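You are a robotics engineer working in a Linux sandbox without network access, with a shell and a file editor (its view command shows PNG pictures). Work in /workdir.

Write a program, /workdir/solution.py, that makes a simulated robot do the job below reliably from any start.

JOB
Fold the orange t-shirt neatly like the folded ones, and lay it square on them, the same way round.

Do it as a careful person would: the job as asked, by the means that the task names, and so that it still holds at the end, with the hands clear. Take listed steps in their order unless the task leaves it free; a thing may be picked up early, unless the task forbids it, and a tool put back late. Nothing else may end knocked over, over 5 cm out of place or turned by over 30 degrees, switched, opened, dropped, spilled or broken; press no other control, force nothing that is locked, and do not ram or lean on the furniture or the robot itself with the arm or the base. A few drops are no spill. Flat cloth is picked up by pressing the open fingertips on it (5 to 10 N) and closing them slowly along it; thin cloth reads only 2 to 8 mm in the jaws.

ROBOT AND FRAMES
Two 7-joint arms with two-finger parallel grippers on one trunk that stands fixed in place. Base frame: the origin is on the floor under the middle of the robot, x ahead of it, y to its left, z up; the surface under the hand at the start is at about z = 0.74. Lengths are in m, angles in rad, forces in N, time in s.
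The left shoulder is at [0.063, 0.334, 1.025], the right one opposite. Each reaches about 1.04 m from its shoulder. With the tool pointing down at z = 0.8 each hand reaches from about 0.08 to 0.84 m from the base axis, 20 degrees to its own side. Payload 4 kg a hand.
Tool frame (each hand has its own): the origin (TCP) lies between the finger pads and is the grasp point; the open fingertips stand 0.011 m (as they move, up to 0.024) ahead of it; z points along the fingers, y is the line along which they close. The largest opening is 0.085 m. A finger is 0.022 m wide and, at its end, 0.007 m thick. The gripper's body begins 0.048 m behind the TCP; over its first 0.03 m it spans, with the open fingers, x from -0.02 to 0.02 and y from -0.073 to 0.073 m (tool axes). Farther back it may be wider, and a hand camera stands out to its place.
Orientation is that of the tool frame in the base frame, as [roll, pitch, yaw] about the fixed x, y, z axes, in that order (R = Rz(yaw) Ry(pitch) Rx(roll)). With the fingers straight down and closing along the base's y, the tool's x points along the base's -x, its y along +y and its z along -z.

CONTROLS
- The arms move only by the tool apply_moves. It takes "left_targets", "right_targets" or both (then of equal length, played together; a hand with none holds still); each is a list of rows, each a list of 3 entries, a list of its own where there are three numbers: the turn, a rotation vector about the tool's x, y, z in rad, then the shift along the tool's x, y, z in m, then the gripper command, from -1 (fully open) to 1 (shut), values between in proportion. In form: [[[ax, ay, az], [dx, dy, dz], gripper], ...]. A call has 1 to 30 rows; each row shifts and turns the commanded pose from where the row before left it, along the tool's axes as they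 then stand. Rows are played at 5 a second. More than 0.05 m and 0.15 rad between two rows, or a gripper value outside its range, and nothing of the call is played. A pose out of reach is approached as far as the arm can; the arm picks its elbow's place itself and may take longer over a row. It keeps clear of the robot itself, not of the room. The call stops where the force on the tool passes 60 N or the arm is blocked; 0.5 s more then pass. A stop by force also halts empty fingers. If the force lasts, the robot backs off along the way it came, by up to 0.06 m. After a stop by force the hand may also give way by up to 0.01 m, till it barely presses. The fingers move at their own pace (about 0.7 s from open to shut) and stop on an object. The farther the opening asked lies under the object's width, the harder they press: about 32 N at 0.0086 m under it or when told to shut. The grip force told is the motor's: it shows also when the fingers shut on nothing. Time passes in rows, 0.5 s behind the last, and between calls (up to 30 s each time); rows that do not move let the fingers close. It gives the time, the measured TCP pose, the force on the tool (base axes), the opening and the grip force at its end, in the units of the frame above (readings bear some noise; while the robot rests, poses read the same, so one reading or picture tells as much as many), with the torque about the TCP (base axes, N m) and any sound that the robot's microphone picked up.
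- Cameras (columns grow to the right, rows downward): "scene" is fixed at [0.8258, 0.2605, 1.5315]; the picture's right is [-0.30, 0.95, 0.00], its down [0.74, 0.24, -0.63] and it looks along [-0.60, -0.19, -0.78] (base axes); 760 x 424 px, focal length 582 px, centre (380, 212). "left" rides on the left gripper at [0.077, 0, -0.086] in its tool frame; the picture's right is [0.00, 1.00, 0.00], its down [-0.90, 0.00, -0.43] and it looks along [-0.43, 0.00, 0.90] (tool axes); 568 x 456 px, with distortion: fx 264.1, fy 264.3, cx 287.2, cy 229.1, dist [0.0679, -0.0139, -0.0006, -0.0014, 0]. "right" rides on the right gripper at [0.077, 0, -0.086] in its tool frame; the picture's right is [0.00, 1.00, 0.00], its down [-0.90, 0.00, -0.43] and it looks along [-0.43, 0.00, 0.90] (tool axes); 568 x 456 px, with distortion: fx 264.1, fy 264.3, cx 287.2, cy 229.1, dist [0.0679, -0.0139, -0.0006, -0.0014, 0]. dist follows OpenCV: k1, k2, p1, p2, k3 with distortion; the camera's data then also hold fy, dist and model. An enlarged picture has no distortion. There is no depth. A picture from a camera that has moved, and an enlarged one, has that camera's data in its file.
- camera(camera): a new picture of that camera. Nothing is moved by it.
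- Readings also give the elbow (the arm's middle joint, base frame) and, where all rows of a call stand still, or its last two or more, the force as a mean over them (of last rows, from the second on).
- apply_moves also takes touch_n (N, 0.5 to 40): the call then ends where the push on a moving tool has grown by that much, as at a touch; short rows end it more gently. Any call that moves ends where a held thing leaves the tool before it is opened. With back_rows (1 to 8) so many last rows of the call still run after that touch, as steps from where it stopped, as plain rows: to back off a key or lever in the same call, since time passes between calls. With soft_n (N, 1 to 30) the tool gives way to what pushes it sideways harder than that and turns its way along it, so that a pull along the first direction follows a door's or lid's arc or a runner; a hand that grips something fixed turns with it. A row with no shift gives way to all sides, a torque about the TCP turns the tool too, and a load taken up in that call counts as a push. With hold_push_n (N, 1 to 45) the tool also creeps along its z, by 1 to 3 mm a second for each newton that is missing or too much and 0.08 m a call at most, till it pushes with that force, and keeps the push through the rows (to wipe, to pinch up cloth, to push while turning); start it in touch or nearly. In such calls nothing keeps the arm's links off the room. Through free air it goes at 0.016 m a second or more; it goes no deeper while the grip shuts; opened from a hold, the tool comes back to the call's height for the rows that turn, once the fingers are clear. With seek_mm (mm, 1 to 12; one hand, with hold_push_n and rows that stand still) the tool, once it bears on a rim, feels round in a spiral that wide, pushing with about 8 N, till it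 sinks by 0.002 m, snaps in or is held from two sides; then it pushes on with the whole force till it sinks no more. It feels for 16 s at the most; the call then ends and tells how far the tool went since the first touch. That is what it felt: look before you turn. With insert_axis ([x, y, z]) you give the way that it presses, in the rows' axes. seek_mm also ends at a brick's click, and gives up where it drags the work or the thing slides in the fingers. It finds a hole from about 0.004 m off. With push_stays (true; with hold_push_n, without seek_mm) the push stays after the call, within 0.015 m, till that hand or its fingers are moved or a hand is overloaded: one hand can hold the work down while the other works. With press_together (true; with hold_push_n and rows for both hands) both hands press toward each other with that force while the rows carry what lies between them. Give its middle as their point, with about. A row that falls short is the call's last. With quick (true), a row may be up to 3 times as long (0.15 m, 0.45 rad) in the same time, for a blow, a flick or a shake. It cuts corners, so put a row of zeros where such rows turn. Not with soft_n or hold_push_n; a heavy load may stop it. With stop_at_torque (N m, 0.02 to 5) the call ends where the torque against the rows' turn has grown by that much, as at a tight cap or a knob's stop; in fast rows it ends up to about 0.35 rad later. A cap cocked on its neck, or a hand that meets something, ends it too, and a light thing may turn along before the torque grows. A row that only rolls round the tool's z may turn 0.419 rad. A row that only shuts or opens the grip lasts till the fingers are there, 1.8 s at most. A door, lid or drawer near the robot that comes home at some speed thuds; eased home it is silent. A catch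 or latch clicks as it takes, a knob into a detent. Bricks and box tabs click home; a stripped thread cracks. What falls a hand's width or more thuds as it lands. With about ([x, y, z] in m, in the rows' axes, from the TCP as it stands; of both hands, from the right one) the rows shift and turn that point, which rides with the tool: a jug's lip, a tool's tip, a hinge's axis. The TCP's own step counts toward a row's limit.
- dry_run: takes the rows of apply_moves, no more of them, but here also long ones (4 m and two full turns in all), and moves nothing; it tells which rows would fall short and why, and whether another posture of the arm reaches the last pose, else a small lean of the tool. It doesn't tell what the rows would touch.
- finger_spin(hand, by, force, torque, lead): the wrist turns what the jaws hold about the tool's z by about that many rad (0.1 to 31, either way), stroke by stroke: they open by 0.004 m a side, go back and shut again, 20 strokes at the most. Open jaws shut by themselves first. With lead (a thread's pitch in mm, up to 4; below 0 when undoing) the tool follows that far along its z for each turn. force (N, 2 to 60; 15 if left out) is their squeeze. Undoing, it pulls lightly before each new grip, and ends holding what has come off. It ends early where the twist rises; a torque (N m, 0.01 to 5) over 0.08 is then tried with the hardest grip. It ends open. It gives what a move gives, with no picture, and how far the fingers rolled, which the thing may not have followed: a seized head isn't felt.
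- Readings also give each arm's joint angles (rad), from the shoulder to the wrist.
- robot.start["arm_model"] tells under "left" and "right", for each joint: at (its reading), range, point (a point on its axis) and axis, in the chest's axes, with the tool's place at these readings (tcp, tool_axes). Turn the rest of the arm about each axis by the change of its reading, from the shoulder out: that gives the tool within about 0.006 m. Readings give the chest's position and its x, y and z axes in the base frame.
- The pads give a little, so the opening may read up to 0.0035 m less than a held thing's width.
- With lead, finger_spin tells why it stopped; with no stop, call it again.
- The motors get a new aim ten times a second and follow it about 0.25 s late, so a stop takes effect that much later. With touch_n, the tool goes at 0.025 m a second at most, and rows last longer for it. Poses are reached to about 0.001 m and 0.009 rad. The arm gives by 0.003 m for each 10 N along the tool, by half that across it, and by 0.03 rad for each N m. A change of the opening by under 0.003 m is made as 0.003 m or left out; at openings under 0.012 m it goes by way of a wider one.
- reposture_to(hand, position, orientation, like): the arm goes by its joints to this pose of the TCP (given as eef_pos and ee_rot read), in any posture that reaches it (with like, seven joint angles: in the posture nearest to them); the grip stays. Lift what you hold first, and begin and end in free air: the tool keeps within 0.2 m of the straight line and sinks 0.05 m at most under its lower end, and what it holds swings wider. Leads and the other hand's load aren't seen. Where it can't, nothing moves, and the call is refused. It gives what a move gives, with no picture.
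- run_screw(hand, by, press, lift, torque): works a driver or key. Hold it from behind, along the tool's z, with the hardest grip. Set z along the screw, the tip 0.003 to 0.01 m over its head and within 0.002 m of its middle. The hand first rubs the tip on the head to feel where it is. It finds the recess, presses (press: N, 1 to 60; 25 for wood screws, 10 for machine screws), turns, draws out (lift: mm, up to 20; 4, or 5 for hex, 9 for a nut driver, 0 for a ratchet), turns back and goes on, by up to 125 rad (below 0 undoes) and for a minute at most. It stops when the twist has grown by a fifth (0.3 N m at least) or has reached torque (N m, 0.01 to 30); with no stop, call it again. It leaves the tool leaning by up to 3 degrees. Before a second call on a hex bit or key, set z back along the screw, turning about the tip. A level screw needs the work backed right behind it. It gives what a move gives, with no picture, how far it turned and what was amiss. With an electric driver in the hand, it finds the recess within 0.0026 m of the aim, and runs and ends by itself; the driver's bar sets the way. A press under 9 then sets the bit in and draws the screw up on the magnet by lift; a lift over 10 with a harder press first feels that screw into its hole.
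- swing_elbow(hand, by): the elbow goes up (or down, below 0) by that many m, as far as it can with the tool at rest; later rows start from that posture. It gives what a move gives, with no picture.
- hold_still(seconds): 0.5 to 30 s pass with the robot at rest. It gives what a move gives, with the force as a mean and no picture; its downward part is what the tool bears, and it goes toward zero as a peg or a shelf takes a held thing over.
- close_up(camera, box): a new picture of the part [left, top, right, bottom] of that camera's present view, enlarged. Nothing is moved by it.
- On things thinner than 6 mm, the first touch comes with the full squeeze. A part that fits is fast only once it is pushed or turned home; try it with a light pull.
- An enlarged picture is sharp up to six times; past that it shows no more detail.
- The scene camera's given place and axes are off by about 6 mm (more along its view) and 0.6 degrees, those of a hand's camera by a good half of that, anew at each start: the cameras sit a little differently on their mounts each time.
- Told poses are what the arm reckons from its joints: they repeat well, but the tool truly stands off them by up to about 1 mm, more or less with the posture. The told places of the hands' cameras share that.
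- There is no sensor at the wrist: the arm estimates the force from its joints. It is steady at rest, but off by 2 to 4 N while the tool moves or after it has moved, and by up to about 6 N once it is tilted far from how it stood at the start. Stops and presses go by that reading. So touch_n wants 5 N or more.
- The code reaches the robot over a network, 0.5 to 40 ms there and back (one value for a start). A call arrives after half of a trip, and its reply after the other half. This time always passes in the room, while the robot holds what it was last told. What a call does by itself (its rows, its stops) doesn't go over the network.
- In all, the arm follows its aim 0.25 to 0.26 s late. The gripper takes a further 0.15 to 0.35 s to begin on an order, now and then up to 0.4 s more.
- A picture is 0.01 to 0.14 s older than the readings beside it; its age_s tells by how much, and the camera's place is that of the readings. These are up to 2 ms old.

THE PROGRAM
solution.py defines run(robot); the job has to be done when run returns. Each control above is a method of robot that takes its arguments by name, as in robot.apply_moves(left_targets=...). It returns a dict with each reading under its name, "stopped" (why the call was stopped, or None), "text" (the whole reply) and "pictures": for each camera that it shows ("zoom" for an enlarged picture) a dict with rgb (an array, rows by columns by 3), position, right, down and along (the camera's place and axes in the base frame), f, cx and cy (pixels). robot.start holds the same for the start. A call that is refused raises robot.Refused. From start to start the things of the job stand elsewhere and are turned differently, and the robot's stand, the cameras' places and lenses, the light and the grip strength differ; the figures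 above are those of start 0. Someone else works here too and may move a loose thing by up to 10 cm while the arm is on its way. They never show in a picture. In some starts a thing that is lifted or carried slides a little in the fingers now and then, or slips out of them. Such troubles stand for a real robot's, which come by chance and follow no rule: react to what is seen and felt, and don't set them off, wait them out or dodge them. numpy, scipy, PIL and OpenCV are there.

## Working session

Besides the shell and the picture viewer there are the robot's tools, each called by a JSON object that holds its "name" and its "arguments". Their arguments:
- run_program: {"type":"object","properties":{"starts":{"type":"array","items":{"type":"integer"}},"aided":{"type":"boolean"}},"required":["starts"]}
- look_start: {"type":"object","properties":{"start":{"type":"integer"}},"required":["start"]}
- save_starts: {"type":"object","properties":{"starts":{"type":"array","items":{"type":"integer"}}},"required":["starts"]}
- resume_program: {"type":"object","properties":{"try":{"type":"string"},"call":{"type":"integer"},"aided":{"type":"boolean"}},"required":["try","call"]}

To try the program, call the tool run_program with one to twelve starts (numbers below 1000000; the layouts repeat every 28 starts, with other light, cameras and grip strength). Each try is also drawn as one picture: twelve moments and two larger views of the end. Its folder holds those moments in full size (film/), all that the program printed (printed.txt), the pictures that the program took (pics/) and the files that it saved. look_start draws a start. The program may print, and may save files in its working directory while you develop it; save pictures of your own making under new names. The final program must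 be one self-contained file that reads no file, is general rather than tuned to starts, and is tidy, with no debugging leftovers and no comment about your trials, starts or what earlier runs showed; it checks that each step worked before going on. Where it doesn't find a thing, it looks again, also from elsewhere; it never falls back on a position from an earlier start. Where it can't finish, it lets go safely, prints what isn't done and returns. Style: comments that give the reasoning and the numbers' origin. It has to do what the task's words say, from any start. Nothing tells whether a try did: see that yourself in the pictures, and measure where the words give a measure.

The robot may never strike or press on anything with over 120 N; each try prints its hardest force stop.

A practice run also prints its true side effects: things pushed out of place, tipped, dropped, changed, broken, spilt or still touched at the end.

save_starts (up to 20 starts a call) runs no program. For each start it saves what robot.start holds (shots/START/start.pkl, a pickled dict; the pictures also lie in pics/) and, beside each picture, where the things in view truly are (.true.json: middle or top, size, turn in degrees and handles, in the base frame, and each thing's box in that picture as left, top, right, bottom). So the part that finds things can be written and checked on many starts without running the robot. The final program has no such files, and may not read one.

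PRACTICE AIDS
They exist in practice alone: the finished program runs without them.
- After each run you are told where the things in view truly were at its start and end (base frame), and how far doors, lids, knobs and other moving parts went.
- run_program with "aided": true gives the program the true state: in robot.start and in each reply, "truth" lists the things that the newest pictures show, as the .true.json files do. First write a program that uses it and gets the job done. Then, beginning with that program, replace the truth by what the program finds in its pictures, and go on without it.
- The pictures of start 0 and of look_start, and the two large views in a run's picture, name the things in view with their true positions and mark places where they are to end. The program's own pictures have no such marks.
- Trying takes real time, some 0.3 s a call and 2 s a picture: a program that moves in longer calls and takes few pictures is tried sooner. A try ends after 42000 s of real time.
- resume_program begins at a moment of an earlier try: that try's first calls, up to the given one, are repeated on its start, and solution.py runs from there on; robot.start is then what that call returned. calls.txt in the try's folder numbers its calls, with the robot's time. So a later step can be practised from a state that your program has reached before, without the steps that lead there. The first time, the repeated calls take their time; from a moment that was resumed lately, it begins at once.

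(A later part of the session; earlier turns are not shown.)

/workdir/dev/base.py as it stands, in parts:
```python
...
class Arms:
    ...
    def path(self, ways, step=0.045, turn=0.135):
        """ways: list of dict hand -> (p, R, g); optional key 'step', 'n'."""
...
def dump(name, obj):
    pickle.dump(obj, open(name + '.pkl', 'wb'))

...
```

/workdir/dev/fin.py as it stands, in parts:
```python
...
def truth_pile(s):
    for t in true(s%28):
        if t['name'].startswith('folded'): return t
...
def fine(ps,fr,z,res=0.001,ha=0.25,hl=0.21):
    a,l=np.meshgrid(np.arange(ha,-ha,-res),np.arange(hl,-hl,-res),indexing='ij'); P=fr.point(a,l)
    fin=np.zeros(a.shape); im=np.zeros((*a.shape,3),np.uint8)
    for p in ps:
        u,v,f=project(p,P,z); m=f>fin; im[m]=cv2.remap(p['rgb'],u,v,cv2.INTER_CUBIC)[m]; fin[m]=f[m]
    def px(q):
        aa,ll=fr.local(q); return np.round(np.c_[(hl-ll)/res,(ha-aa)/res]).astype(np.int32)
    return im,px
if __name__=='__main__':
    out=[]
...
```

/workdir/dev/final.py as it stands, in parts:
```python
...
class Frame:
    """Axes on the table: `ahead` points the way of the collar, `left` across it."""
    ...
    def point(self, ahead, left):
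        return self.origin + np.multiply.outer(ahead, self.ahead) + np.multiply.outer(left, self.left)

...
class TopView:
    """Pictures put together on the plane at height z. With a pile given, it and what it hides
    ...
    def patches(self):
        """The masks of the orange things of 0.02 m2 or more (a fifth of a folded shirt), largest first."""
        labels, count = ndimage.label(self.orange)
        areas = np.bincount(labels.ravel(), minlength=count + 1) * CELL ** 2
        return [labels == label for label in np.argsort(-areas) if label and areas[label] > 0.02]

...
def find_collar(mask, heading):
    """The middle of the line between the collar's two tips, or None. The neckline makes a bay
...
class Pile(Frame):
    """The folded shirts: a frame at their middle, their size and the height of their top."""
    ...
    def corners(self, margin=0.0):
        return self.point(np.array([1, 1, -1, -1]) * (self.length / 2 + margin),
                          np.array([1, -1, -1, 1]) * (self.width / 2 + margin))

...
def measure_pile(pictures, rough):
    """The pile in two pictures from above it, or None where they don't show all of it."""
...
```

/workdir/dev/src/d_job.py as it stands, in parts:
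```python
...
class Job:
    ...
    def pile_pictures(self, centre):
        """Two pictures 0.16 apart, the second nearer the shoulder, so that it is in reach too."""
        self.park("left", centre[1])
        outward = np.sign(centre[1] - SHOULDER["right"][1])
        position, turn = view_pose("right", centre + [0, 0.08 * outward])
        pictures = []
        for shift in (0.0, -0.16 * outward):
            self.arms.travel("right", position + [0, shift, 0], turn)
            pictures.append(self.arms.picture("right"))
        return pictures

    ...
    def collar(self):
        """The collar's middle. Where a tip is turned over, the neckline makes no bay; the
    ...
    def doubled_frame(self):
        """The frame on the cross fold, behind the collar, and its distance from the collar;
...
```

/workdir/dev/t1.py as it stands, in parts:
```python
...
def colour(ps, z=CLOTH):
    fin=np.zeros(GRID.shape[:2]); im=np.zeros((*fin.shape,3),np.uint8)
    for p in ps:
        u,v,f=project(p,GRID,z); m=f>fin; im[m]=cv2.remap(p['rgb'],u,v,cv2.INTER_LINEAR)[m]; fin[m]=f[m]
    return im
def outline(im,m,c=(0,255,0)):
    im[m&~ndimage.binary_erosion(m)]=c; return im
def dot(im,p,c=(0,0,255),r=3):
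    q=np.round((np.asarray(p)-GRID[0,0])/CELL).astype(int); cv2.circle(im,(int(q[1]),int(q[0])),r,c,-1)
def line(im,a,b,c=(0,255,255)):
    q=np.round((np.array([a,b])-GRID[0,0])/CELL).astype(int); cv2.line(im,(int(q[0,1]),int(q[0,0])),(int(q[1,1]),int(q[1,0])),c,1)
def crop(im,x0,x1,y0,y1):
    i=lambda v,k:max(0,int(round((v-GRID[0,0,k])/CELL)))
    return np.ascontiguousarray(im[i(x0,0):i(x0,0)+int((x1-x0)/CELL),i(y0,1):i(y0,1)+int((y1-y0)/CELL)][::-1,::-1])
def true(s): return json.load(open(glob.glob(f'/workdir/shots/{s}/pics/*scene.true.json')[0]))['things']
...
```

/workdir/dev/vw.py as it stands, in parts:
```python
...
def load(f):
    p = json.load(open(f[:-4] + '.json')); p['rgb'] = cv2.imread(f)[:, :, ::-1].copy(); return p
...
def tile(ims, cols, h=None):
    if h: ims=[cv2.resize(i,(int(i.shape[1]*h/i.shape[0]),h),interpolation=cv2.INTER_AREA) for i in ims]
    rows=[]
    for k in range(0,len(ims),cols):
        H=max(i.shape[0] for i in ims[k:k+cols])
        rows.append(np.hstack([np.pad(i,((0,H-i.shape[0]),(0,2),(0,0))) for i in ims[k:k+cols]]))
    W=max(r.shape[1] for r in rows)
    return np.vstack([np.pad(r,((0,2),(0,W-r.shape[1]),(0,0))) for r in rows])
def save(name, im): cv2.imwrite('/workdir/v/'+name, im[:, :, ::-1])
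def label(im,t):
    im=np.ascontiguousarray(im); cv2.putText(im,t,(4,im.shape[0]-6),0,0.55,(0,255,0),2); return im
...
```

{"name": "run_program", "arguments": {"starts": [2016,2017,2019,2021,2024,2027,2029,2030,2031,2033,2035,2043], "aided": false}}

```text
start 2016: the program ran to its end; ended at 225 s after 117 calls; force stops 0; side effects: none; picture: runs/036_start2016/film.png
truly, at the start (base frame, m): orange t-shirt middle [0.511, 0.134, 0.764], its own corners (two of the hem, then the upper outer ends) [[0.356, 0.224, 0.742], [0.297, 0.131, 0.755], [0.569, -0.054, 0.741], [0.439, 0.22, 0.775]], the middle of its top edge [0.665, 0.136, 0.742], 27% lying open; folded orange t-shirt middle [0.544, -0.301, 0.769], turned -88.0 degrees
truly, at the end (base frame, m): orange t-shirt middle [0.541, -0.31, 0.793], its own corners (two of the hem, then the upper outer ends) [[0.672, -0.245, 0.783], [0.658, -0.32, 0.789], [0.615, -0.335, 0.78], [0.595, -0.345, 0.799]], the middle of its top edge [0.728, -0.297, 0.781], 29% lying open; folded orange t-shirt middle [0.544, -0.301, 0.769], turned -88.0 degrees
The shirt lies folded on the pile.

start 2017: the program ran to its end; ended at 225 s after 117 calls; force stops 0; side effects: none; picture: runs/036_start2017/film.png
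truly, at the start (base frame, m): orange t-shirt middle [0.484, 0.097, 0.764], its own corners (two of the hem, then the upper outer ends) [[0.349, 0.215, 0.742], [0.273, 0.135, 0.755], [0.505, -0.099, 0.741], [0.429, 0.195, 0.775]], the middle of its top edge [0.636, 0.069, 0.742], 27% lying open; folded orange t-shirt middle [0.534, -0.328, 0.769], turned -98.0 degrees; folded orange t-shirt middle [0.538, -0.339, 0.749], turned -100.0 degrees
truly, at the end (base frame, m): orange t-shirt middle [0.516, -0.328, 0.795], its own corners (two of the hem, then the upper outer ends) [[0.669, -0.297, 0.781], [0.578, -0.317, 0.785], [0.589, -0.335, 0.78], [0.551, -0.368, 0.805]], the middle of its top edge [0.716, -0.35, 0.782], 29% lying open; folded orange t-shirt middle [0.534, -0.327, 0.769], turned -98.0 degrees
The shirt lies folded on the pile.

start 2019: the program ran to its end; ended at 222 s after 116 calls; force stops 0; side effects: none; picture: runs/036_start2019/film.png
truly, at the start (base frame, m): orange t-shirt middle [0.537, 0.101, 0.764], its own corners (two of the hem, then the upper outer ends) [[0.396, 0.212, 0.742], [0.325, 0.129, 0.755], [0.567, -0.093, 0.741], [0.478, 0.197, 0.775]], the middle of its top edge [0.69, 0.081, 0.742], 27% lying open; folded orange t-shirt middle [0.581, -0.318, 0.769], turned -87.0 degrees; folded orange t-shirt middle [0.586, -0.323, 0.749], turned -89.0 degrees
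truly, at the end (base frame, m): orange t-shirt middle [0.572, -0.329, 0.791], its own corners (two of the hem, then the upper outer ends) [[0.716, -0.239, 0.781], [0.685, -0.365, 0.783], [0.638, -0.343, 0.781], [0.629, -0.356, 0.794]], the middle of its top edge [0.758, -0.306, 0.781], 30% lying open; folded orange t-shirt middle [0.581, -0.318, 0.769], turned -87.0 degrees
The shirt lies folded on the pile.

start 2021: the program ran to its end; ended at 227 s after 116 calls; force stops 0; side effects: none; picture: runs/036_start2021/film.png
truly, at the start (base frame, m): orange t-shirt middle [0.523, 0.101, 0.764], its own corners (two of the hem, then the upper outer ends) [[0.372, 0.198, 0.742], [0.309, 0.108, 0.755], [0.572, -0.09, 0.741], [0.455, 0.19, 0.775]], the middle of its top edge [0.677, 0.096, 0.742], 27% lying open; folded orange t-shirt middle [0.515, -0.341, 0.769], turned -88.0 degrees; folded orange t-shirt middle [0.52, -0.347, 0.749], turned -90.0 degrees
truly, at the end (base frame, m): orange t-shirt middle [0.509, -0.349, 0.792], its own corners (two of the hem, then the upper outer ends) [[0.656, -0.286, 0.78], [0.641, -0.378, 0.781], [0.573, -0.371, 0.78], [0.555, -0.392, 0.802]], the middle of its top edge [0.686, -0.328, 0.781], 29% lying open; folded orange t-shirt middle [0.515, -0.341, 0.769], turned -88.0 degrees
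The shirt lies folded on the pile.

start 2024: the program ran to its end; ended at 227 s after 117 calls; force stops 0; side effects: none; picture: runs/036_start2024/film.png
truly, at the start (base frame, m): orange t-shirt middle [0.559, 0.165, 0.764], its own corners (two of the hem, then the upper outer ends) [[0.399, 0.246, 0.742], [0.345, 0.15, 0.755], [0.627, -0.02, 0.741], [0.482, 0.247, 0.775]], the middle of its top edge [0.713, 0.175, 0.742], 27% lying open; folded orange t-shirt middle [0.524, -0.279, 0.769], turned -92.0 degrees; folded orange t-shirt middle [0.529, -0.29, 0.749], turned -95.0 degrees
truly, at the end (base frame, m): orange t-shirt middle [0.522, -0.278, 0.792], its own corners (two of the hem, then the upper outer ends) [[0.666, -0.214, 0.781], [0.656, -0.307, 0.782], [0.584, -0.285, 0.78], [0.572, -0.328, 0.802]], the middle of its top edge [0.706, -0.278, 0.781], 29% lying open; folded orange t-shirt middle [0.524, -0.279, 0.769], turned -92.0 degrees
The shirt lies folded on the pile.

start 2027: the program ran to its end; ended at 241 s after 122 calls; force stops 0; side effects: none; picture: runs/036_start2027/film.png
truly, at the start (base frame, m): orange t-shirt middle [0.61, 0.335, 0.764], its own corners (two of the hem, then the upper outer ends) [[0.457, 0.43, 0.742], [0.395, 0.339, 0.755], [0.661, 0.145, 0.741], [0.54, 0.424, 0.775]], the middle of its top edge [0.764, 0.332, 0.742], 27% lying open; folded orange t-shirt middle [0.615, -0.103, 0.769], turned -99.0 degrees; folded orange t-shirt middle [0.618, -0.113, 0.749], turned -101.0 degrees
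truly, at the end (base frame, m): orange t-shirt middle [0.62, -0.118, 0.79], its own corners (two of the hem, then the upper outer ends) [[0.8, -0.057, 0.781], [0.744, -0.181, 0.783], [0.668, -0.094, 0.795], [0.696, -0.088, 0.78]], the middle of its top edge [0.793, -0.16, 0.779], 30% lying open; folded orange t-shirt middle [0.615, -0.103, 0.769], turned -99.0 degrees
The shirt lies folded on the pile.

start 2029: the program ran to its end; ended at 259 s after 125 calls; force stops 0; side effects: none; picture: runs/036_start2029/film.png
truly, at the start (base frame, m): orange t-shirt middle [0.569, 0.112, 0.764], its own corners (two of the hem, then the upper outer ends) [[0.416, 0.204, 0.742], [0.355, 0.113, 0.755], [0.624, -0.078, 0.741], [0.499, 0.199, 0.775]], the middle of its top edge [0.724, 0.111, 0.742], 27% lying open; folded orange t-shirt middle [0.618, -0.347, 0.769], turned -98.0 degrees; folded orange t-shirt middle [0.621, -0.358, 0.749], turned -101.0 degrees
truly, at the end (base frame, m): orange t-shirt middle [0.624, -0.308, 0.787], its own corners (two of the hem, then the upper outer ends) [[0.768, -0.399, 0.781], [0.728, -0.447, 0.781], [0.636, -0.512, 0.776], [0.602, -0.499, 0.773]], the middle of its top edge [0.829, -0.22, 0.756], 29% lying open; folded orange t-shirt middle [0.618, -0.347, 0.769], turned -98.0 degrees
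Not done: the shirt lies on the pile, but stands out over its edges.

start 2030: the program ran to its end; ended at 244 s after 121 calls; force stops 0; side effects: none; picture: runs/036_start2030/film.png
truly, at the start (base frame, m): orange t-shirt middle [0.508, -0.006, 0.764], its own corners (two of the hem, then the upper outer ends) [[0.359, 0.094, 0.742], [0.294, 0.005, 0.755], [0.553, -0.197, 0.741], [0.441, 0.085, 0.775]], the middle of its top edge [0.662, -0.013, 0.742], 27% lying open; folded orange t-shirt middle [0.53, -0.454, 0.769], turned -69.0 degrees; folded orange t-shirt middle [0.534, -0.464, 0.749], turned -72.0 degrees
truly, at the end (base frame, m): orange t-shirt middle [0.519, -0.471, 0.793], its own corners (two of the hem, then the upper outer ends) [[0.635, -0.369, 0.78], [0.639, -0.435, 0.783], [0.581, -0.461, 0.78], [0.581, -0.463, 0.802]], the middle of its top edge [0.686, -0.406, 0.781], 28% lying open; folded orange t-shirt middle [0.53, -0.454, 0.769], turned -69.0 degrees
The shirt lies folded on the pile.

start 2031: the program ran to its end; ended at 236 s after 117 calls; force stops 0; side effects: none; picture: runs/036_start2031/film.png
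truly, at the start (base frame, m): orange t-shirt middle [0.57, 0.497, 0.764], its own corners (two of the hem, then the upper outer ends) [[0.425, 0.603, 0.742], [0.356, 0.517, 0.755], [0.607, 0.304, 0.741], [0.507, 0.591, 0.775]], the middle of its top edge [0.724, 0.483, 0.742], 27% lying open; folded orange t-shirt middle [0.604, 0.052, 0.769], turned -80.0 degrees; folded orange t-shirt middle [0.609, 0.053, 0.749], turned -83.0 degrees
truly, at the end (base frame, m): orange t-shirt middle [0.595, 0.053, 0.79], its own corners (two of the hem, then the upper outer ends) [[0.742, 0.112, 0.781], [0.714, -0.043, 0.789], [0.629, 0.063, 0.796], [0.645, 0.123, 0.78]], the middle of its top edge [0.772, 0.076, 0.781], 29% lying open
The shirt lies folded on the pile.

start 2033: the program ran to its end; ended at 234 s after 119 calls; force stops 0; side effects: none; picture: runs/036_start2033/film.png
truly, at the start (base frame, m): orange t-shirt middle [0.497, 0.082, 0.764], its own corners (two of the hem, then the upper outer ends) [[0.348, 0.182, 0.742], [0.283, 0.094, 0.755], [0.542, -0.109, 0.741], [0.431, 0.173, 0.775]], the middle of its top edge [0.651, 0.074, 0.742], 27% lying open; folded orange t-shirt middle [0.469, -0.346, 0.769], turned -80.0 degrees; folded orange t-shirt middle [0.474, -0.346, 0.749], turned -82.0 degrees
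truly, at the end (base frame, m): orange t-shirt middle [0.468, -0.356, 0.793], its own corners (two of the hem, then the upper outer ends) [[0.554, -0.282, 0.786], [0.565, -0.342, 0.783], [0.535, -0.331, 0.78], [0.538, -0.394, 0.804]], the middle of its top edge [0.656, -0.334, 0.781], 28% lying open; folded orange t-shirt middle [0.469, -0.346, 0.769], turned -80.0 degrees
The shirt lies folded on the pile.

start 2035: the program ran to its end; ended at 250 s after 126 calls; force stops 0; side effects: none; picture: runs/036_start2035/film.png
truly, at the start (base frame, m): orange t-shirt middle [0.466, 0.391, 0.764], its own corners (two of the hem, then the upper outer ends) [[0.308, 0.475, 0.742], [0.252, 0.38, 0.755], [0.531, 0.205, 0.741], [0.391, 0.475, 0.775]], the middle of its top edge [0.62, 0.4, 0.742], 27% lying open; folded orange t-shirt middle [0.524, -0.039, 0.769], turned -91.0 degrees; folded orange t-shirt middle [0.53, -0.049, 0.749], turned -94.0 degrees
truly, at the end (base frame, m): orange t-shirt middle [0.513, -0.041, 0.792], its own corners (two of the hem, then the upper outer ends) [[0.667, 0.035, 0.781], [0.65, -0.087, 0.781], [0.561, -0.001, 0.789], [0.554, -0.021, 0.78]], the middle of its top edge [0.684, -0.049, 0.782], 28% lying open; folded orange t-shirt middle [0.524, -0.039, 0.769], turned -91.0 degrees
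The shirt lies folded on the pile.

start 2043: the program ran to its end; ended at 229 s after 120 calls; force stops 0; side effects: none; picture: runs/036_start2043/film.png
truly, at the start (base frame, m): orange t-shirt middle [0.514, 0.156, 0.764], its own corners (two of the hem, then the upper outer ends) [[0.362, 0.252, 0.742], [0.299, 0.161, 0.755], [0.564, -0.034, 0.741], [0.445, 0.245, 0.775]], the middle of its top edge [0.668, 0.153, 0.742], 27% lying open; folded orange t-shirt middle [0.505, -0.284, 0.769], turned -81.0 degrees; folded orange t-shirt middle [0.51, -0.282, 0.749], turned -84.0 degrees
truly, at the end (base frame, m): orange t-shirt middle [0.5, -0.288, 0.792], its own corners (two of the hem, then the upper outer ends) [[0.638, -0.191, 0.781], [0.62, -0.265, 0.78], [0.574, -0.273, 0.78], [0.541, -0.33, 0.8]], the middle of its top edge [0.679, -0.264, 0.781], 28% lying open; folded orange t-shirt middle [0.505, -0.284, 0.769], turned -81.0 degrees
The shirt lies folded on the pile.
```

```bash
cd /workdir && ls runs | tail -13 && cat > dev/fin2.py <<'E'
# fin2.py RUN [starts]: the packet from above (two last right pictures), with the true pile box (no log needed)
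import sys,re
exec(open('/workdir/dev/fin.py').read().split("if __name__")[0])
out=[]
for d in sorted(glob.glob(f'/workdir/runs/{sys.argv[1]}_start*'),key=lambda d:int(d.split('start')[1])):
    s=int(d.split('start')[1])
    if len(sys.argv)>2 and str(s) not in sys.argv[2:]: continue
    P=truth_pile(s); pile=Pile(P['centre'][:2],P['yaw']+90,0.372,0.286,0.779)
    r=[load(f) for f in sorted(glob.glob(d+'/pics/*right.png'))[-2:]]
    im,px=fine(r,pile,0.795)
    im=np.clip(im*(200/np.percentile(im[...,0],80)),0,255).astype(np.uint8)
    cv2.polylines(im,[px(pile.corners())],True,(0,255,255),1)
    out.append(label(im,f'{s} ({s%28})'))
save('p.jpg',tile(out,4))
E
python dev/fin2.py 036
```

```text
035_start12
036_start2016
036_start2017
036_start2019
036_start2021
036_start2024
036_start2027
036_start2029
036_start2030
036_start2031
036_start2033
036_start2035
036_start2043
```

View /workdir/v/p.jpg

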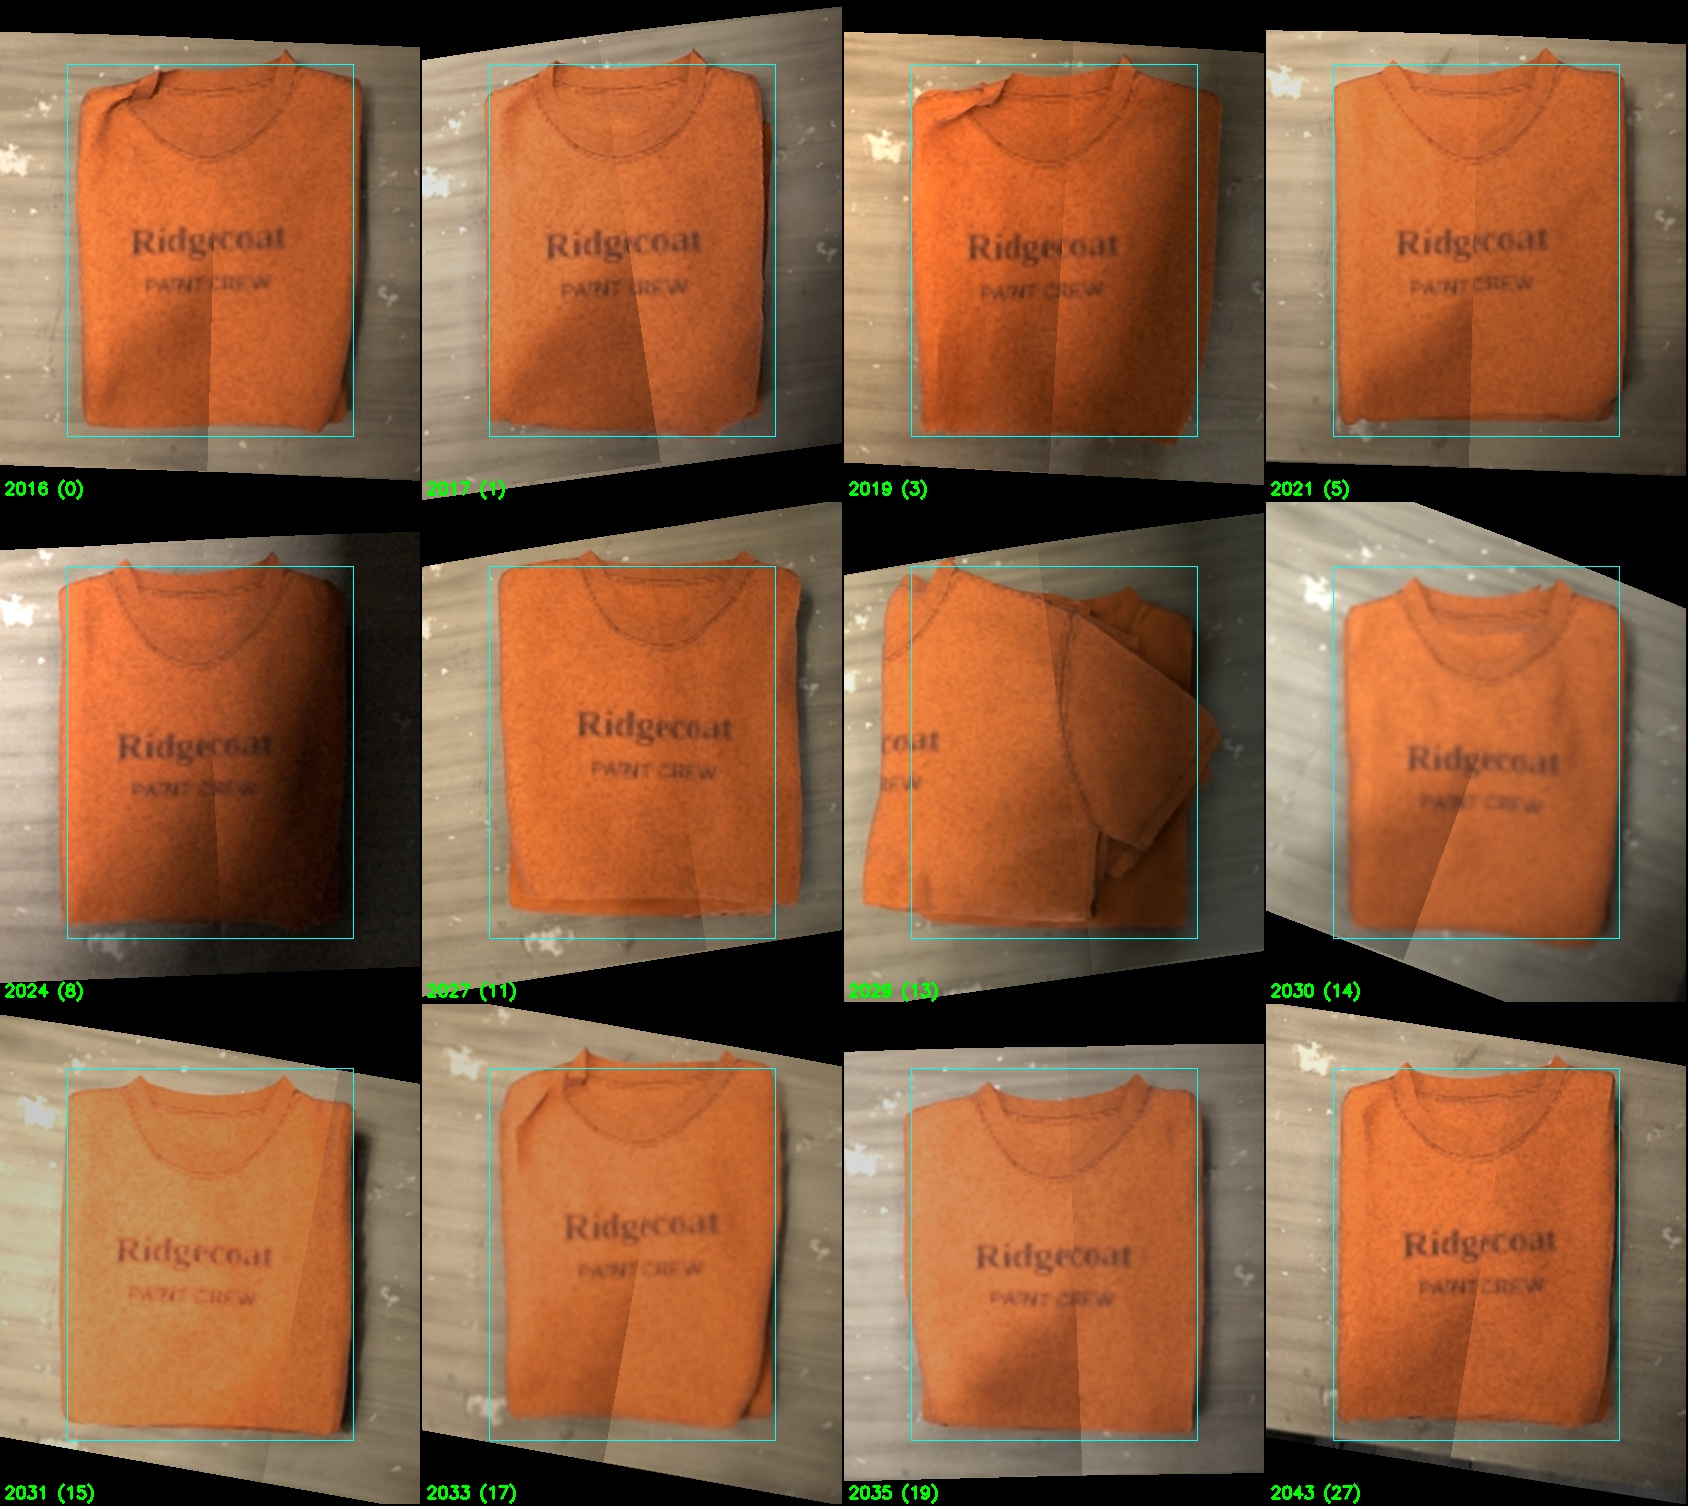

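```bash
cd /workdir && tail -32 runs/036_start2029/calls.txt; ls runs/036_start2029/film runs/036_start2029/pics | tr '\n' ' '; echo; tail -28 runs/036_start2030/calls.txt
```

```text
94 184.8 s camera
95 187.1 s apply_moves
96 187.1 s camera
97 189.6 s apply_moves
98 189.6 s camera
99 193.7 s apply_moves
100 197.4 s apply_moves
101 198.7 s apply_moves
102 202.3 s apply_moves
103 203.5 s apply_moves
104 203.5 s camera
105 203.7 s camera
106 209.7 s apply_moves
107 213.0 s apply_moves
108 218.3 s apply_moves
109 220.8 s apply_moves
110 225.8 s apply_moves
111 231.3 s apply_moves
112 234.1 s apply_moves
113 240.0 s apply_moves
114 241.9 s apply_moves
115 244.4 s apply_moves
116 248.5 s reposture_to
117 250.5 s apply_moves
118 252.8 s apply_moves
119 252.9 s camera
120 255.0 s apply_moves
121 255.0 s camera
122 257.1 s apply_moves
123 257.9 s apply_moves
124 258.6 s apply_moves
125 259.4 s apply_moves
runs/036_start2029/film: 00_0s.png 01_24s.png 02_35s.png 03_52s.png 04_77s.png 05_95s.png 06_110s.png 07_133s.png 08_163s.png 09_194s.png 10_221s.png 11_259s.png  runs/036_start2029/pics: 000_left.json 000_left.png 000_right.json 000_right.png 000_scene.json 000_scene.png 007_left.json 007_left.png 009_left.json 009_left.png 011_left.json 011_left.png 014_right.json 014_right.png 016_right.json 016_right.png 019_right.json 019_right.png 023_right.json 023_right.png 025_right.json 025_right.png 029_left.json 029_left.png 031_left.json 031_left.png 034_left.json 034_left.png 042_left.json 042_left.png 043_right.json 043_right.png 054_right.json 054_right.png 056_right.json 056_right.png 060_left.json 060_left.png 062_left.json 062_left.png 065_left.json 065_left.png 071_left.json 071_left.png 072_right.json 072_right.png 085_right.json 085_right.png 087_right.json 087_right.png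 090_left.json 090_left.png 093_left.json 093_left.png 095_left.json 095_left.png 101_left.json 101_left.png 102_right.json 102_right.png 112_right.json 112_right.png 114_right.json 114_right.png 118_left.json 118_left.png 120_left.json 120_left.png 122_left.json 122_left.png 129_right.json 129_right.png 130_left.json 130_left.png 148_right.json 148_right.png 150_right.json 150_right.png 
94 183.5 s apply_moves
95 186.8 s reposture_to
96 187.7 s apply_moves
97 187.7 s camera
98 189.4 s apply_moves
99 189.5 s camera
100 192.0 s apply_moves
101 192.0 s camera
102 195.9 s apply_moves
103 200.0 s apply_moves
104 201.9 s apply_moves
105 205.9 s reposture_to
106 207.9 s apply_moves
107 209.2 s apply_moves
108 209.3 s camera
109 209.6 s camera
110 215.1 s apply_moves
111 221.8 s apply_moves
112 222.8 s apply_moves
113 226.6 s apply_moves
114 231.4 s apply_moves
115 234.3 s apply_moves
116 236.2 s apply_moves
117 239.5 s apply_moves
118 242.6 s apply_moves
119 242.7 s camera
120 244.2 s apply_moves
121 244.2 s camera
```

View /workdir/runs/036_start2029/film.png

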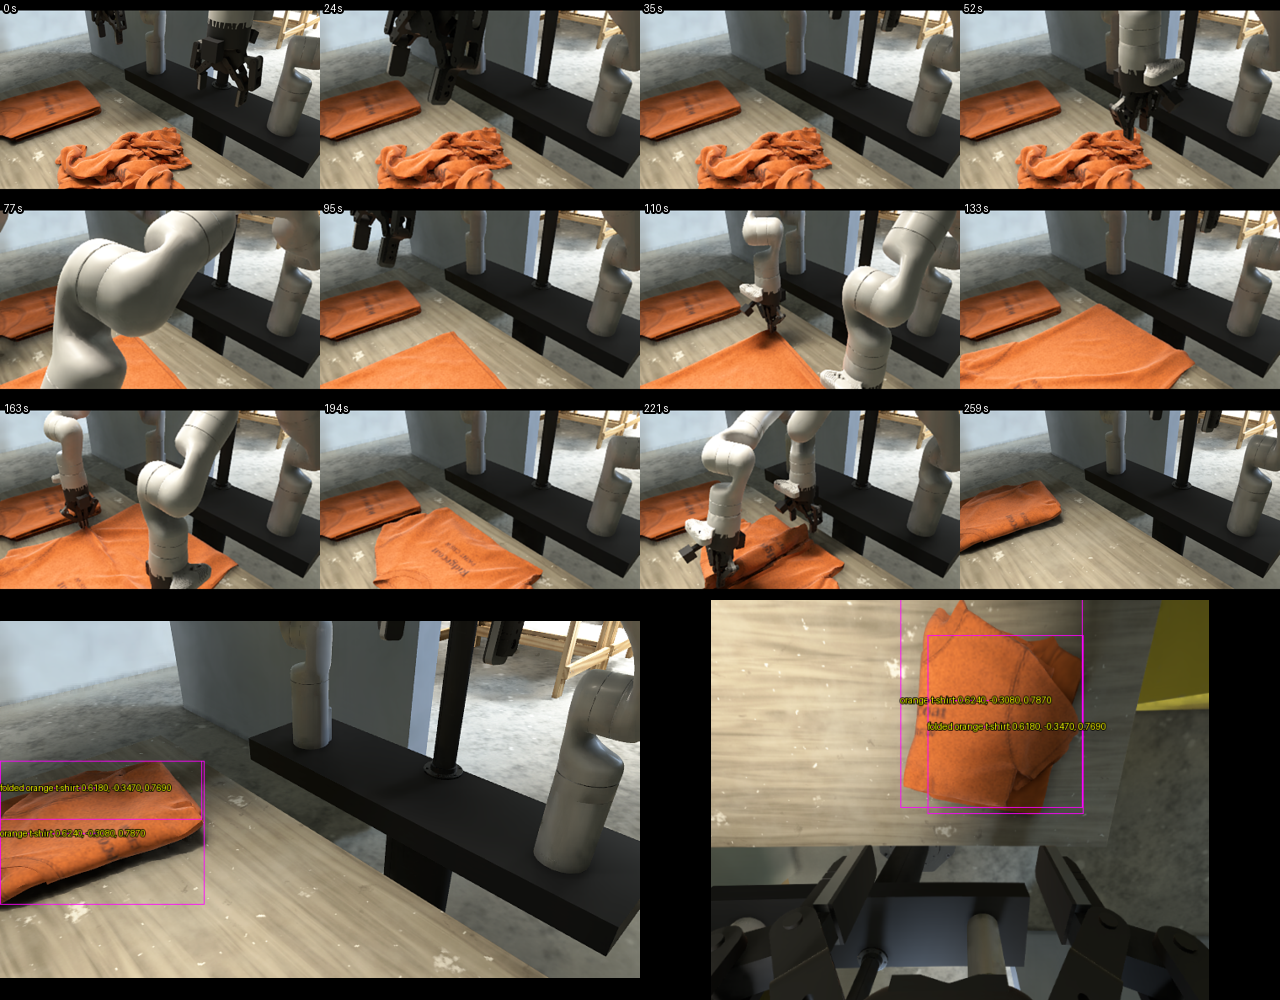

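```bash
cd /workdir && cat > dev/dbg2029.py <<'E'
import sys
exec(open('/workdir/dev/fin.py').read().split("if __name__")[0])
d='/workdir/runs/036_start2029/'
L=lambda n:load(d+'pics/'+n+'.png')
ps=[L('023_right'),L('025_right')]
job=Job.__new__(Job)
job.pile=measure_pile(ps,Frame((0.618,-0.347),-8)); p=job.pile; print(p.origin,p.heading,p.length,p.width,p.top)
job.near=0.32
ps=[L('118_left'),L('120_left'),L('122_left')]
job.view=TopView(ps,pile=p); job.shirt=job.view.patches()[0]
fr,ln=job.doubled_frame(); print(fr.origin,fr.heading,ln,job.collar(),find_collar(job.shirt,0))
for n in ('129_right','130_left'):
    q=L(n); print(n,q['position'],q['along'],q['right'])
im=outline(colour(ps),job.shirt); dot(im,job.collar()); line(im,fr.point(0,.14),fr.point(.33,.14)); line(im,fr.point(0,-.14),fr.point(.33,-.14))
a=crop(im,0.25,0.95,-0.55,0.45)
from PIL import Image
f=np.array(Image.open(d+'film/10_221s.png').convert('RGB'))
save('p.jpg',tile([cv2.resize(a,None,fx=1.4,fy=1.4),f,L('129_right')['rgb'],L('130_left')['rgb']],2))
E
python dev/dbg2029.py
```

```text
[ 0.61280818 -0.34752979] -8.746165259176564 0.3520216099876572 0.2740000000000019 0.776
[ 0.38466293 -0.0519473 ] 0.0 0.3345000000000011 [ 0.71916293 -0.0519473 ] [ 0.71916293 -0.0519473 ]
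129_right [0.7498, 0.0873, 0.9591] [-0.183, -0.0034, -0.9831] [-0.0024, -1.0, 0.0039]
130_left [0.4823, 0.0867, 0.9412] [-0.4317, -0.0005, -0.902] [-0.0013, -1.0, 0.0013]
```

View /workdir/v/p.jpg

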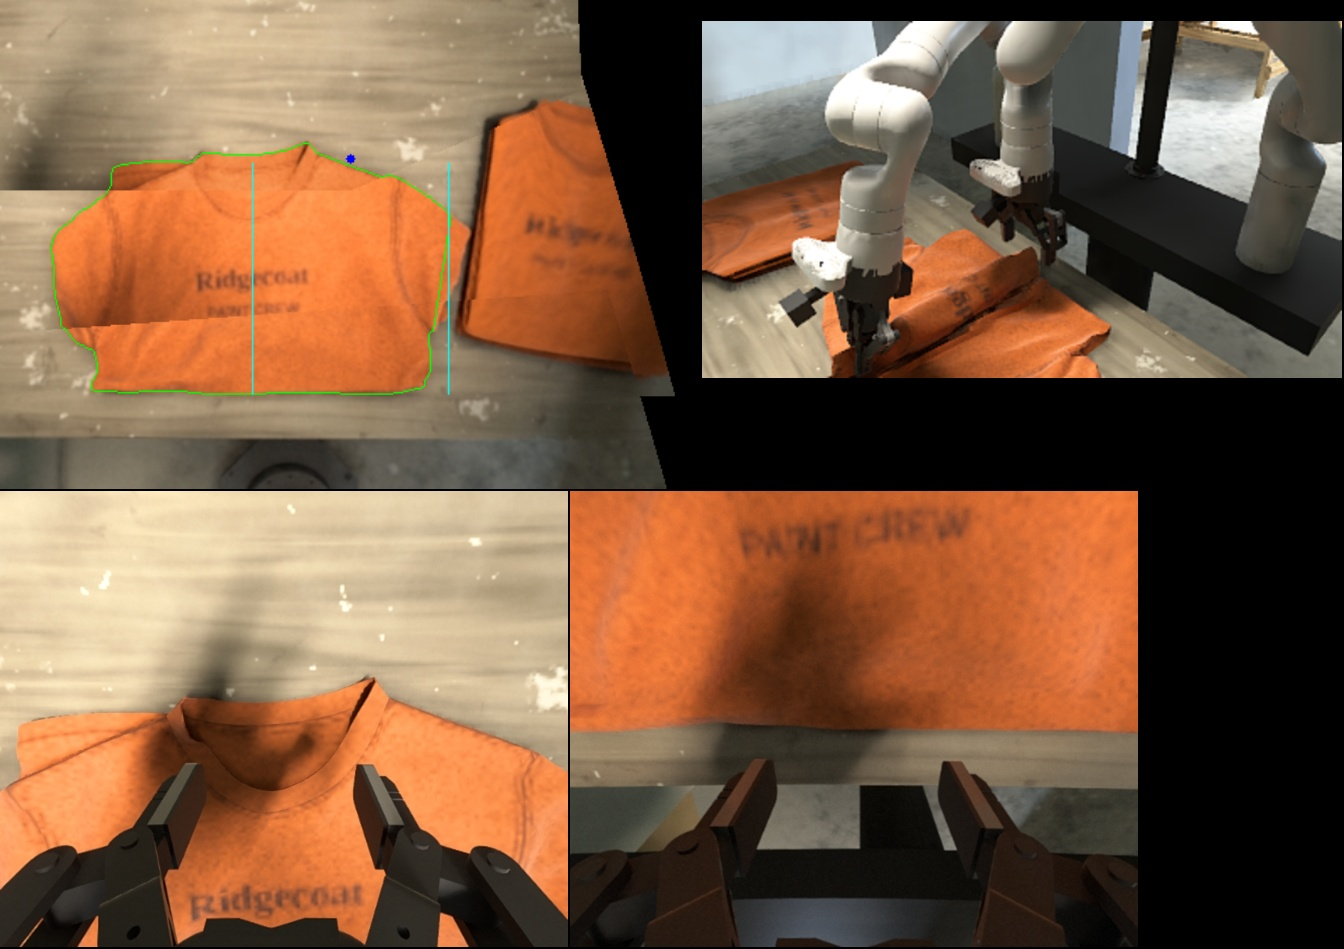

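```bash
cd /workdir && cat > dev/mkset.py <<'E'
# collects the looks at the flat and the doubled shirt, with the pile's pictures and the true neck
import sys,re,ast,pickle
exec(open('/workdir/dev/fin.py').read().split("if __name__")[0])
S=[]
for d in sorted(glob.glob('/workdir/runs/0[23]*_start*')):
    run=int(d.split('/')[-1][:3]); s=int(d.split('start')[1])
    if run<24: continue
    fs=[f for f in sorted(glob.glob(d+'/pics/*.png')) if '/000_' not in f]
    if os.path.exists(d+'/log.txt'):
        i=0; cur=None; secs=[]; T=None
        for l in open(d+'/log.txt'):
            if l.startswith('>> '): cur=[l.split()[1],[],T]; secs.append(cur)
            elif l.startswith('       T'):
                T=ast.literal_eval(l.strip()[2:])
                if cur: cur[2]=T
            elif re.match(r'#\d+ camera',l):
                if cur is not None and i<len(fs): cur[1].append(fs[i])
                i+=1
        lp=[c for c in secs if c[0]=='look_at_pile']
        if not lp: continue
        for a,b in zip(secs,secs[1:]):
            if a[0]=='look' and b[0] in('double','fold_onto_pile') and len(a[1])>=3:
                S.append(dict(run=run,s=s,kind=b[0],look=a[1][-3:],pile=lp[0][1][-2:],neck=a[2] and a[2].get('neck')))
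    else:
        h=''.join(f.split('_')[-1][0] for f in fs)
        ks=[m.start() for m in re.finditer('rrlll',h)]
        for k,kind in zip(ks[-2:],('double','fold_onto_pile')):
            S.append(dict(run=run,s=s,kind=kind,look=fs[k+2:k+5],pile=fs[6:8],neck=None))
pickle.dump(S,open('/workdir/dev/set.pkl','wb')); print(len(S),sum(x['neck'] is not None for x in S))
E
python dev/mkset.py; cat > dev/evalset.py <<'E'
import sys,re,ast,pickle
exec(open('/workdir/dev/fin.py').read().split("if __name__")[0])
S=pickle.load(open('/workdir/dev/set.pkl','rb'))
def mk(x):
    P=truth_pile(x['s']); pp=[load(f) for f in x['pile']]
    job=Job.__new__(Job); job.pile=measure_pile(pp,Frame(P['centre'][:2],P['yaw']+90))
    if job.pile is None: return None,None,None
    c=[t for t in true(x['s']%28) if t['name']=='orange t-shirt'][0]['centre'][0]
    job.near=min(min((0.22,0.27,0.32,0.37),key=lambda v:abs(c-0.255-v)),c-0.24)
    ps=[load(f) for f in x['look']]
    job.view=TopView(ps,pile=job.pile); job.shirt=job.view.patches()[0]
    return job,ps,pp
if __name__=='__main__':
  for x in S:
    job,ps,pp=mk(x)
    if job is None: print(x['run'],x['s'],'no pile'); continue
    c=job.collar(); bay=find_collar(job.shirt,0)
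    n=np.array(x['neck'][:2]) if x['neck'] else c*np.nan
    print(x['run'],str(x['s']).rjust(4),x['kind'][:4],'bay' if bay is not None and np.allclose(bay,c) else 'FALLBACK',np.round((c-n)*1000),flush=True)
E
time python dev/evalset.py > /tmp/ev.txt; awk '{print $3}' /tmp/ev.txt | sort | uniq -c; grep fold /tmp/ev.txt | column -c 200; grep doub /tmp/ev.txt | column -c 200
```

```text
143 119
     70 doub
     73 fold
real	2m9.296s
user	2m8.035s
sys	0m5.808s
bash: column: command not found
bash: column: command not found
```

```bash
cd /workdir; grep fold /tmp/ev.txt | paste - - - | cut -c1-200; echo; grep doub /tmp/ev.txt | paste - - - | cut -c1-200
```

```text
25    0 fold bay [13.  8.]	25   11 fold bay [12.  2.]	25   13 fold bay [21. -4.]
25   14 fold bay [13.  2.]	25   15 fold bay [21.  4.]	25   20 fold bay [23.  3.]
25   24 fold bay [15.  5.]	25   25 fold bay [23.  7.]	25   26 fold bay [26.  4.]
25    4 fold bay [14.  8.]	25    7 fold bay [23.  4.]	26    0 fold bay [15.  9.]
26   11 fold bay [14. -1.]	26   13 fold bay [21. -1.]	26   14 fold bay [ 7. -1.]
26   15 fold bay [18.  3.]	26   15 fold bay [17. -3.]	26   19 fold bay [12. -2.]
26   19 fold bay [11. -2.]	26   20 fold bay [23.  4.]	26   23 fold bay [15.  2.]
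26    4 fold bay [18.  3.]	26    7 fold bay [22.  5.]	26    9 fold bay [15.  4.]
30   11 fold bay [15.  2.]	30   13 fold bay [21. -2.]	30   15 fold bay [19.  4.]
30   19 fold bay [8. 1.]	30    2 fold bay [12.  5.]	30   20 fold bay [24.  3.]
30   21 fold bay [13.  4.]	30   23 fold bay [19.  1.]	30   25 fold bay [22.  5.]
30   26 fold bay [25.  2.]	30    4 fold bay [17.  6.]	30    7 fold bay [21.  4.]
31   10 fold bay [11.  1.]	31   11 fold bay [14.  4.]	31   13 fold bay [21. -3.]
31   14 fold bay [16.  1.]	31   16 fold bay [17.  4.]	31   18 fold bay [12. 10.]
31   20 fold bay [23.  3.]	31   21 fold bay [17.  1.]	31   22 fold bay [18. -1.]
31   25 fold bay [23.  6.]	31   25 fold bay [22.  5.]	31   26 fold bay [25.  2.]
35 1008 fold bay [16.  1.]	35 1012 fold bay [26.  1.]	35 1015 fold bay [ 12. -12.]
35 1018 fold bay [17.  6.]	35 1021 fold bay [23.  2.]	35 1021 fold bay [23.  2.]
35 1024 fold bay [18.  2.]	35 1028 fold bay [14.  4.]	35 1029 fold bay [25. -1.]
35 1030 fold bay [19.  1.]	35 1031 fold bay [21.  6.]	35 1033 fold bay [17.  4.]
35   12 fold bay [16. -1.]	36 2016 fold bay [nan nan]	36 2017 fold bay [nan nan]
36 2019 fold bay [nan nan]	36 2021 fold bay [nan nan]	36 2024 fold bay [nan nan]
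36 2027 fold bay [nan nan]	36 2029 fold bay [nan nan]	36 2030 fold bay [nan nan]
36 2031 fold bay [nan nan]	36 2033 fold bay [nan nan]	36 2035 fold bay [nan nan]
36 2043 fold bay [nan nan]		

25    0 doub bay [12.  9.]	25   11 doub bay [13.  4.]	25   13 doub bay [22.  1.]
25   14 doub bay [12.  1.]	25   15 doub bay [16.  7.]	25   18 doub bay [16.  8.]
25   20 doub bay [23.  3.]	25   24 doub bay [15.  3.]	25   25 doub bay [23.  4.]
25   26 doub bay [26.  3.]	25    4 doub bay [17.  6.]	25    7 doub bay [26.  4.]
26    0 doub bay [14.  9.]	26   11 doub bay [12.  3.]	26   13 doub bay [23. -3.]
26   14 doub bay [10.  1.]	26   15 doub bay [17.  8.]	26   19 doub bay [10.  0.]
26   20 doub bay [26.  3.]	26   23 doub bay [12. -2.]	26    4 doub bay [17.  4.]
26    7 doub bay [23.  8.]	26    9 doub bay [17.  5.]	30   11 doub bay [13.  2.]
30   13 doub bay [21. -2.]	30   15 doub bay [17.  4.]	30   19 doub bay [8. 3.]
30    2 doub bay [18.  4.]	30   20 doub bay [26.  2.]	30   21 doub bay [19.  4.]
30   23 doub bay [15.  1.]	30   25 doub bay [22.  6.]	30   26 doub bay [27.  4.]
30    4 doub bay [18.  5.]	30    7 doub bay [22.  3.]	31   10 doub bay [15. -1.]
31   11 doub bay [13.  4.]	31   13 doub bay [ 18. -10.]	31   14 doub bay [18.  2.]
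31   16 doub bay [17.  3.]	31   18 doub bay [16.  7.]	31   20 doub bay [24.  6.]
31   21 doub bay [16.  2.]	31   22 doub bay [18.  0.]	31   25 doub bay [21.  4.]
31   26 doub bay [26.  5.]	35 1008 doub bay [16. -1.]	35 1012 doub bay [26.  1.]
35 1015 doub bay [13. -8.]	35 1018 doub bay [22.  4.]	35 1021 doub bay [20.  4.]
35 1024 doub bay [19. -4.]	35 1028 doub bay [11.  3.]	35 1029 doub bay [22.  2.]
35 1030 doub bay [15. -3.]	35 1031 doub bay [19. 10.]	35 1033 doub bay [19.  6.]
35   12 doub bay [14.  1.]	36 2016 doub bay [nan nan]	36 2017 doub bay [nan nan]
36 2019 doub bay [nan nan]	36 2021 doub bay [nan nan]	36 2024 doub bay [nan nan]
36 2027 doub bay [nan nan]	36 2029 doub bay [nan nan]	36 2030 doub bay [nan nan]
36 2031 doub bay [nan nan]	36 2033 doub bay [nan nan]	36 2035 doub bay [nan nan]
36 2043 doub bay [nan nan]		
```

```bash
cd /workdir && cat > dev/showset.py <<'E'
import sys
exec(open('/workdir/dev/evalset.py').read().split("if __name__=='__main__':\n  for")[0])
out=[]
for x in S:
    if x['run']!=int(sys.argv[1]) or x['kind'][:4]!=sys.argv[2]: continue
    job,ps,pp=mk(x); im=colour(ps); c=job.collar()
    im=np.clip(im*(200/np.percentile(im[...,0][job.shirt],80)),0,255).astype(np.uint8); dot(im,c,r=2)
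    d=job.doubled_frame() if x['kind']!='double' else None
    a=crop(im,c[0]-(0.42 if x['kind']!='double' else 0.75),c[0]+0.06,c[1]-0.34,c[1]+0.34)
    out.append(label(cv2.resize(a,None,fx=1.4,fy=1.4,interpolation=cv2.INTER_CUBIC),f"{x['s']} "+(f"{d[1]:.3f}/{job.pile.length:.3f} {d[0].heading:.1f}" if d else '')))
save('p.jpg',tile(out,4))
E
python dev/showset.py 36 fold
```

```text
(no output)
```

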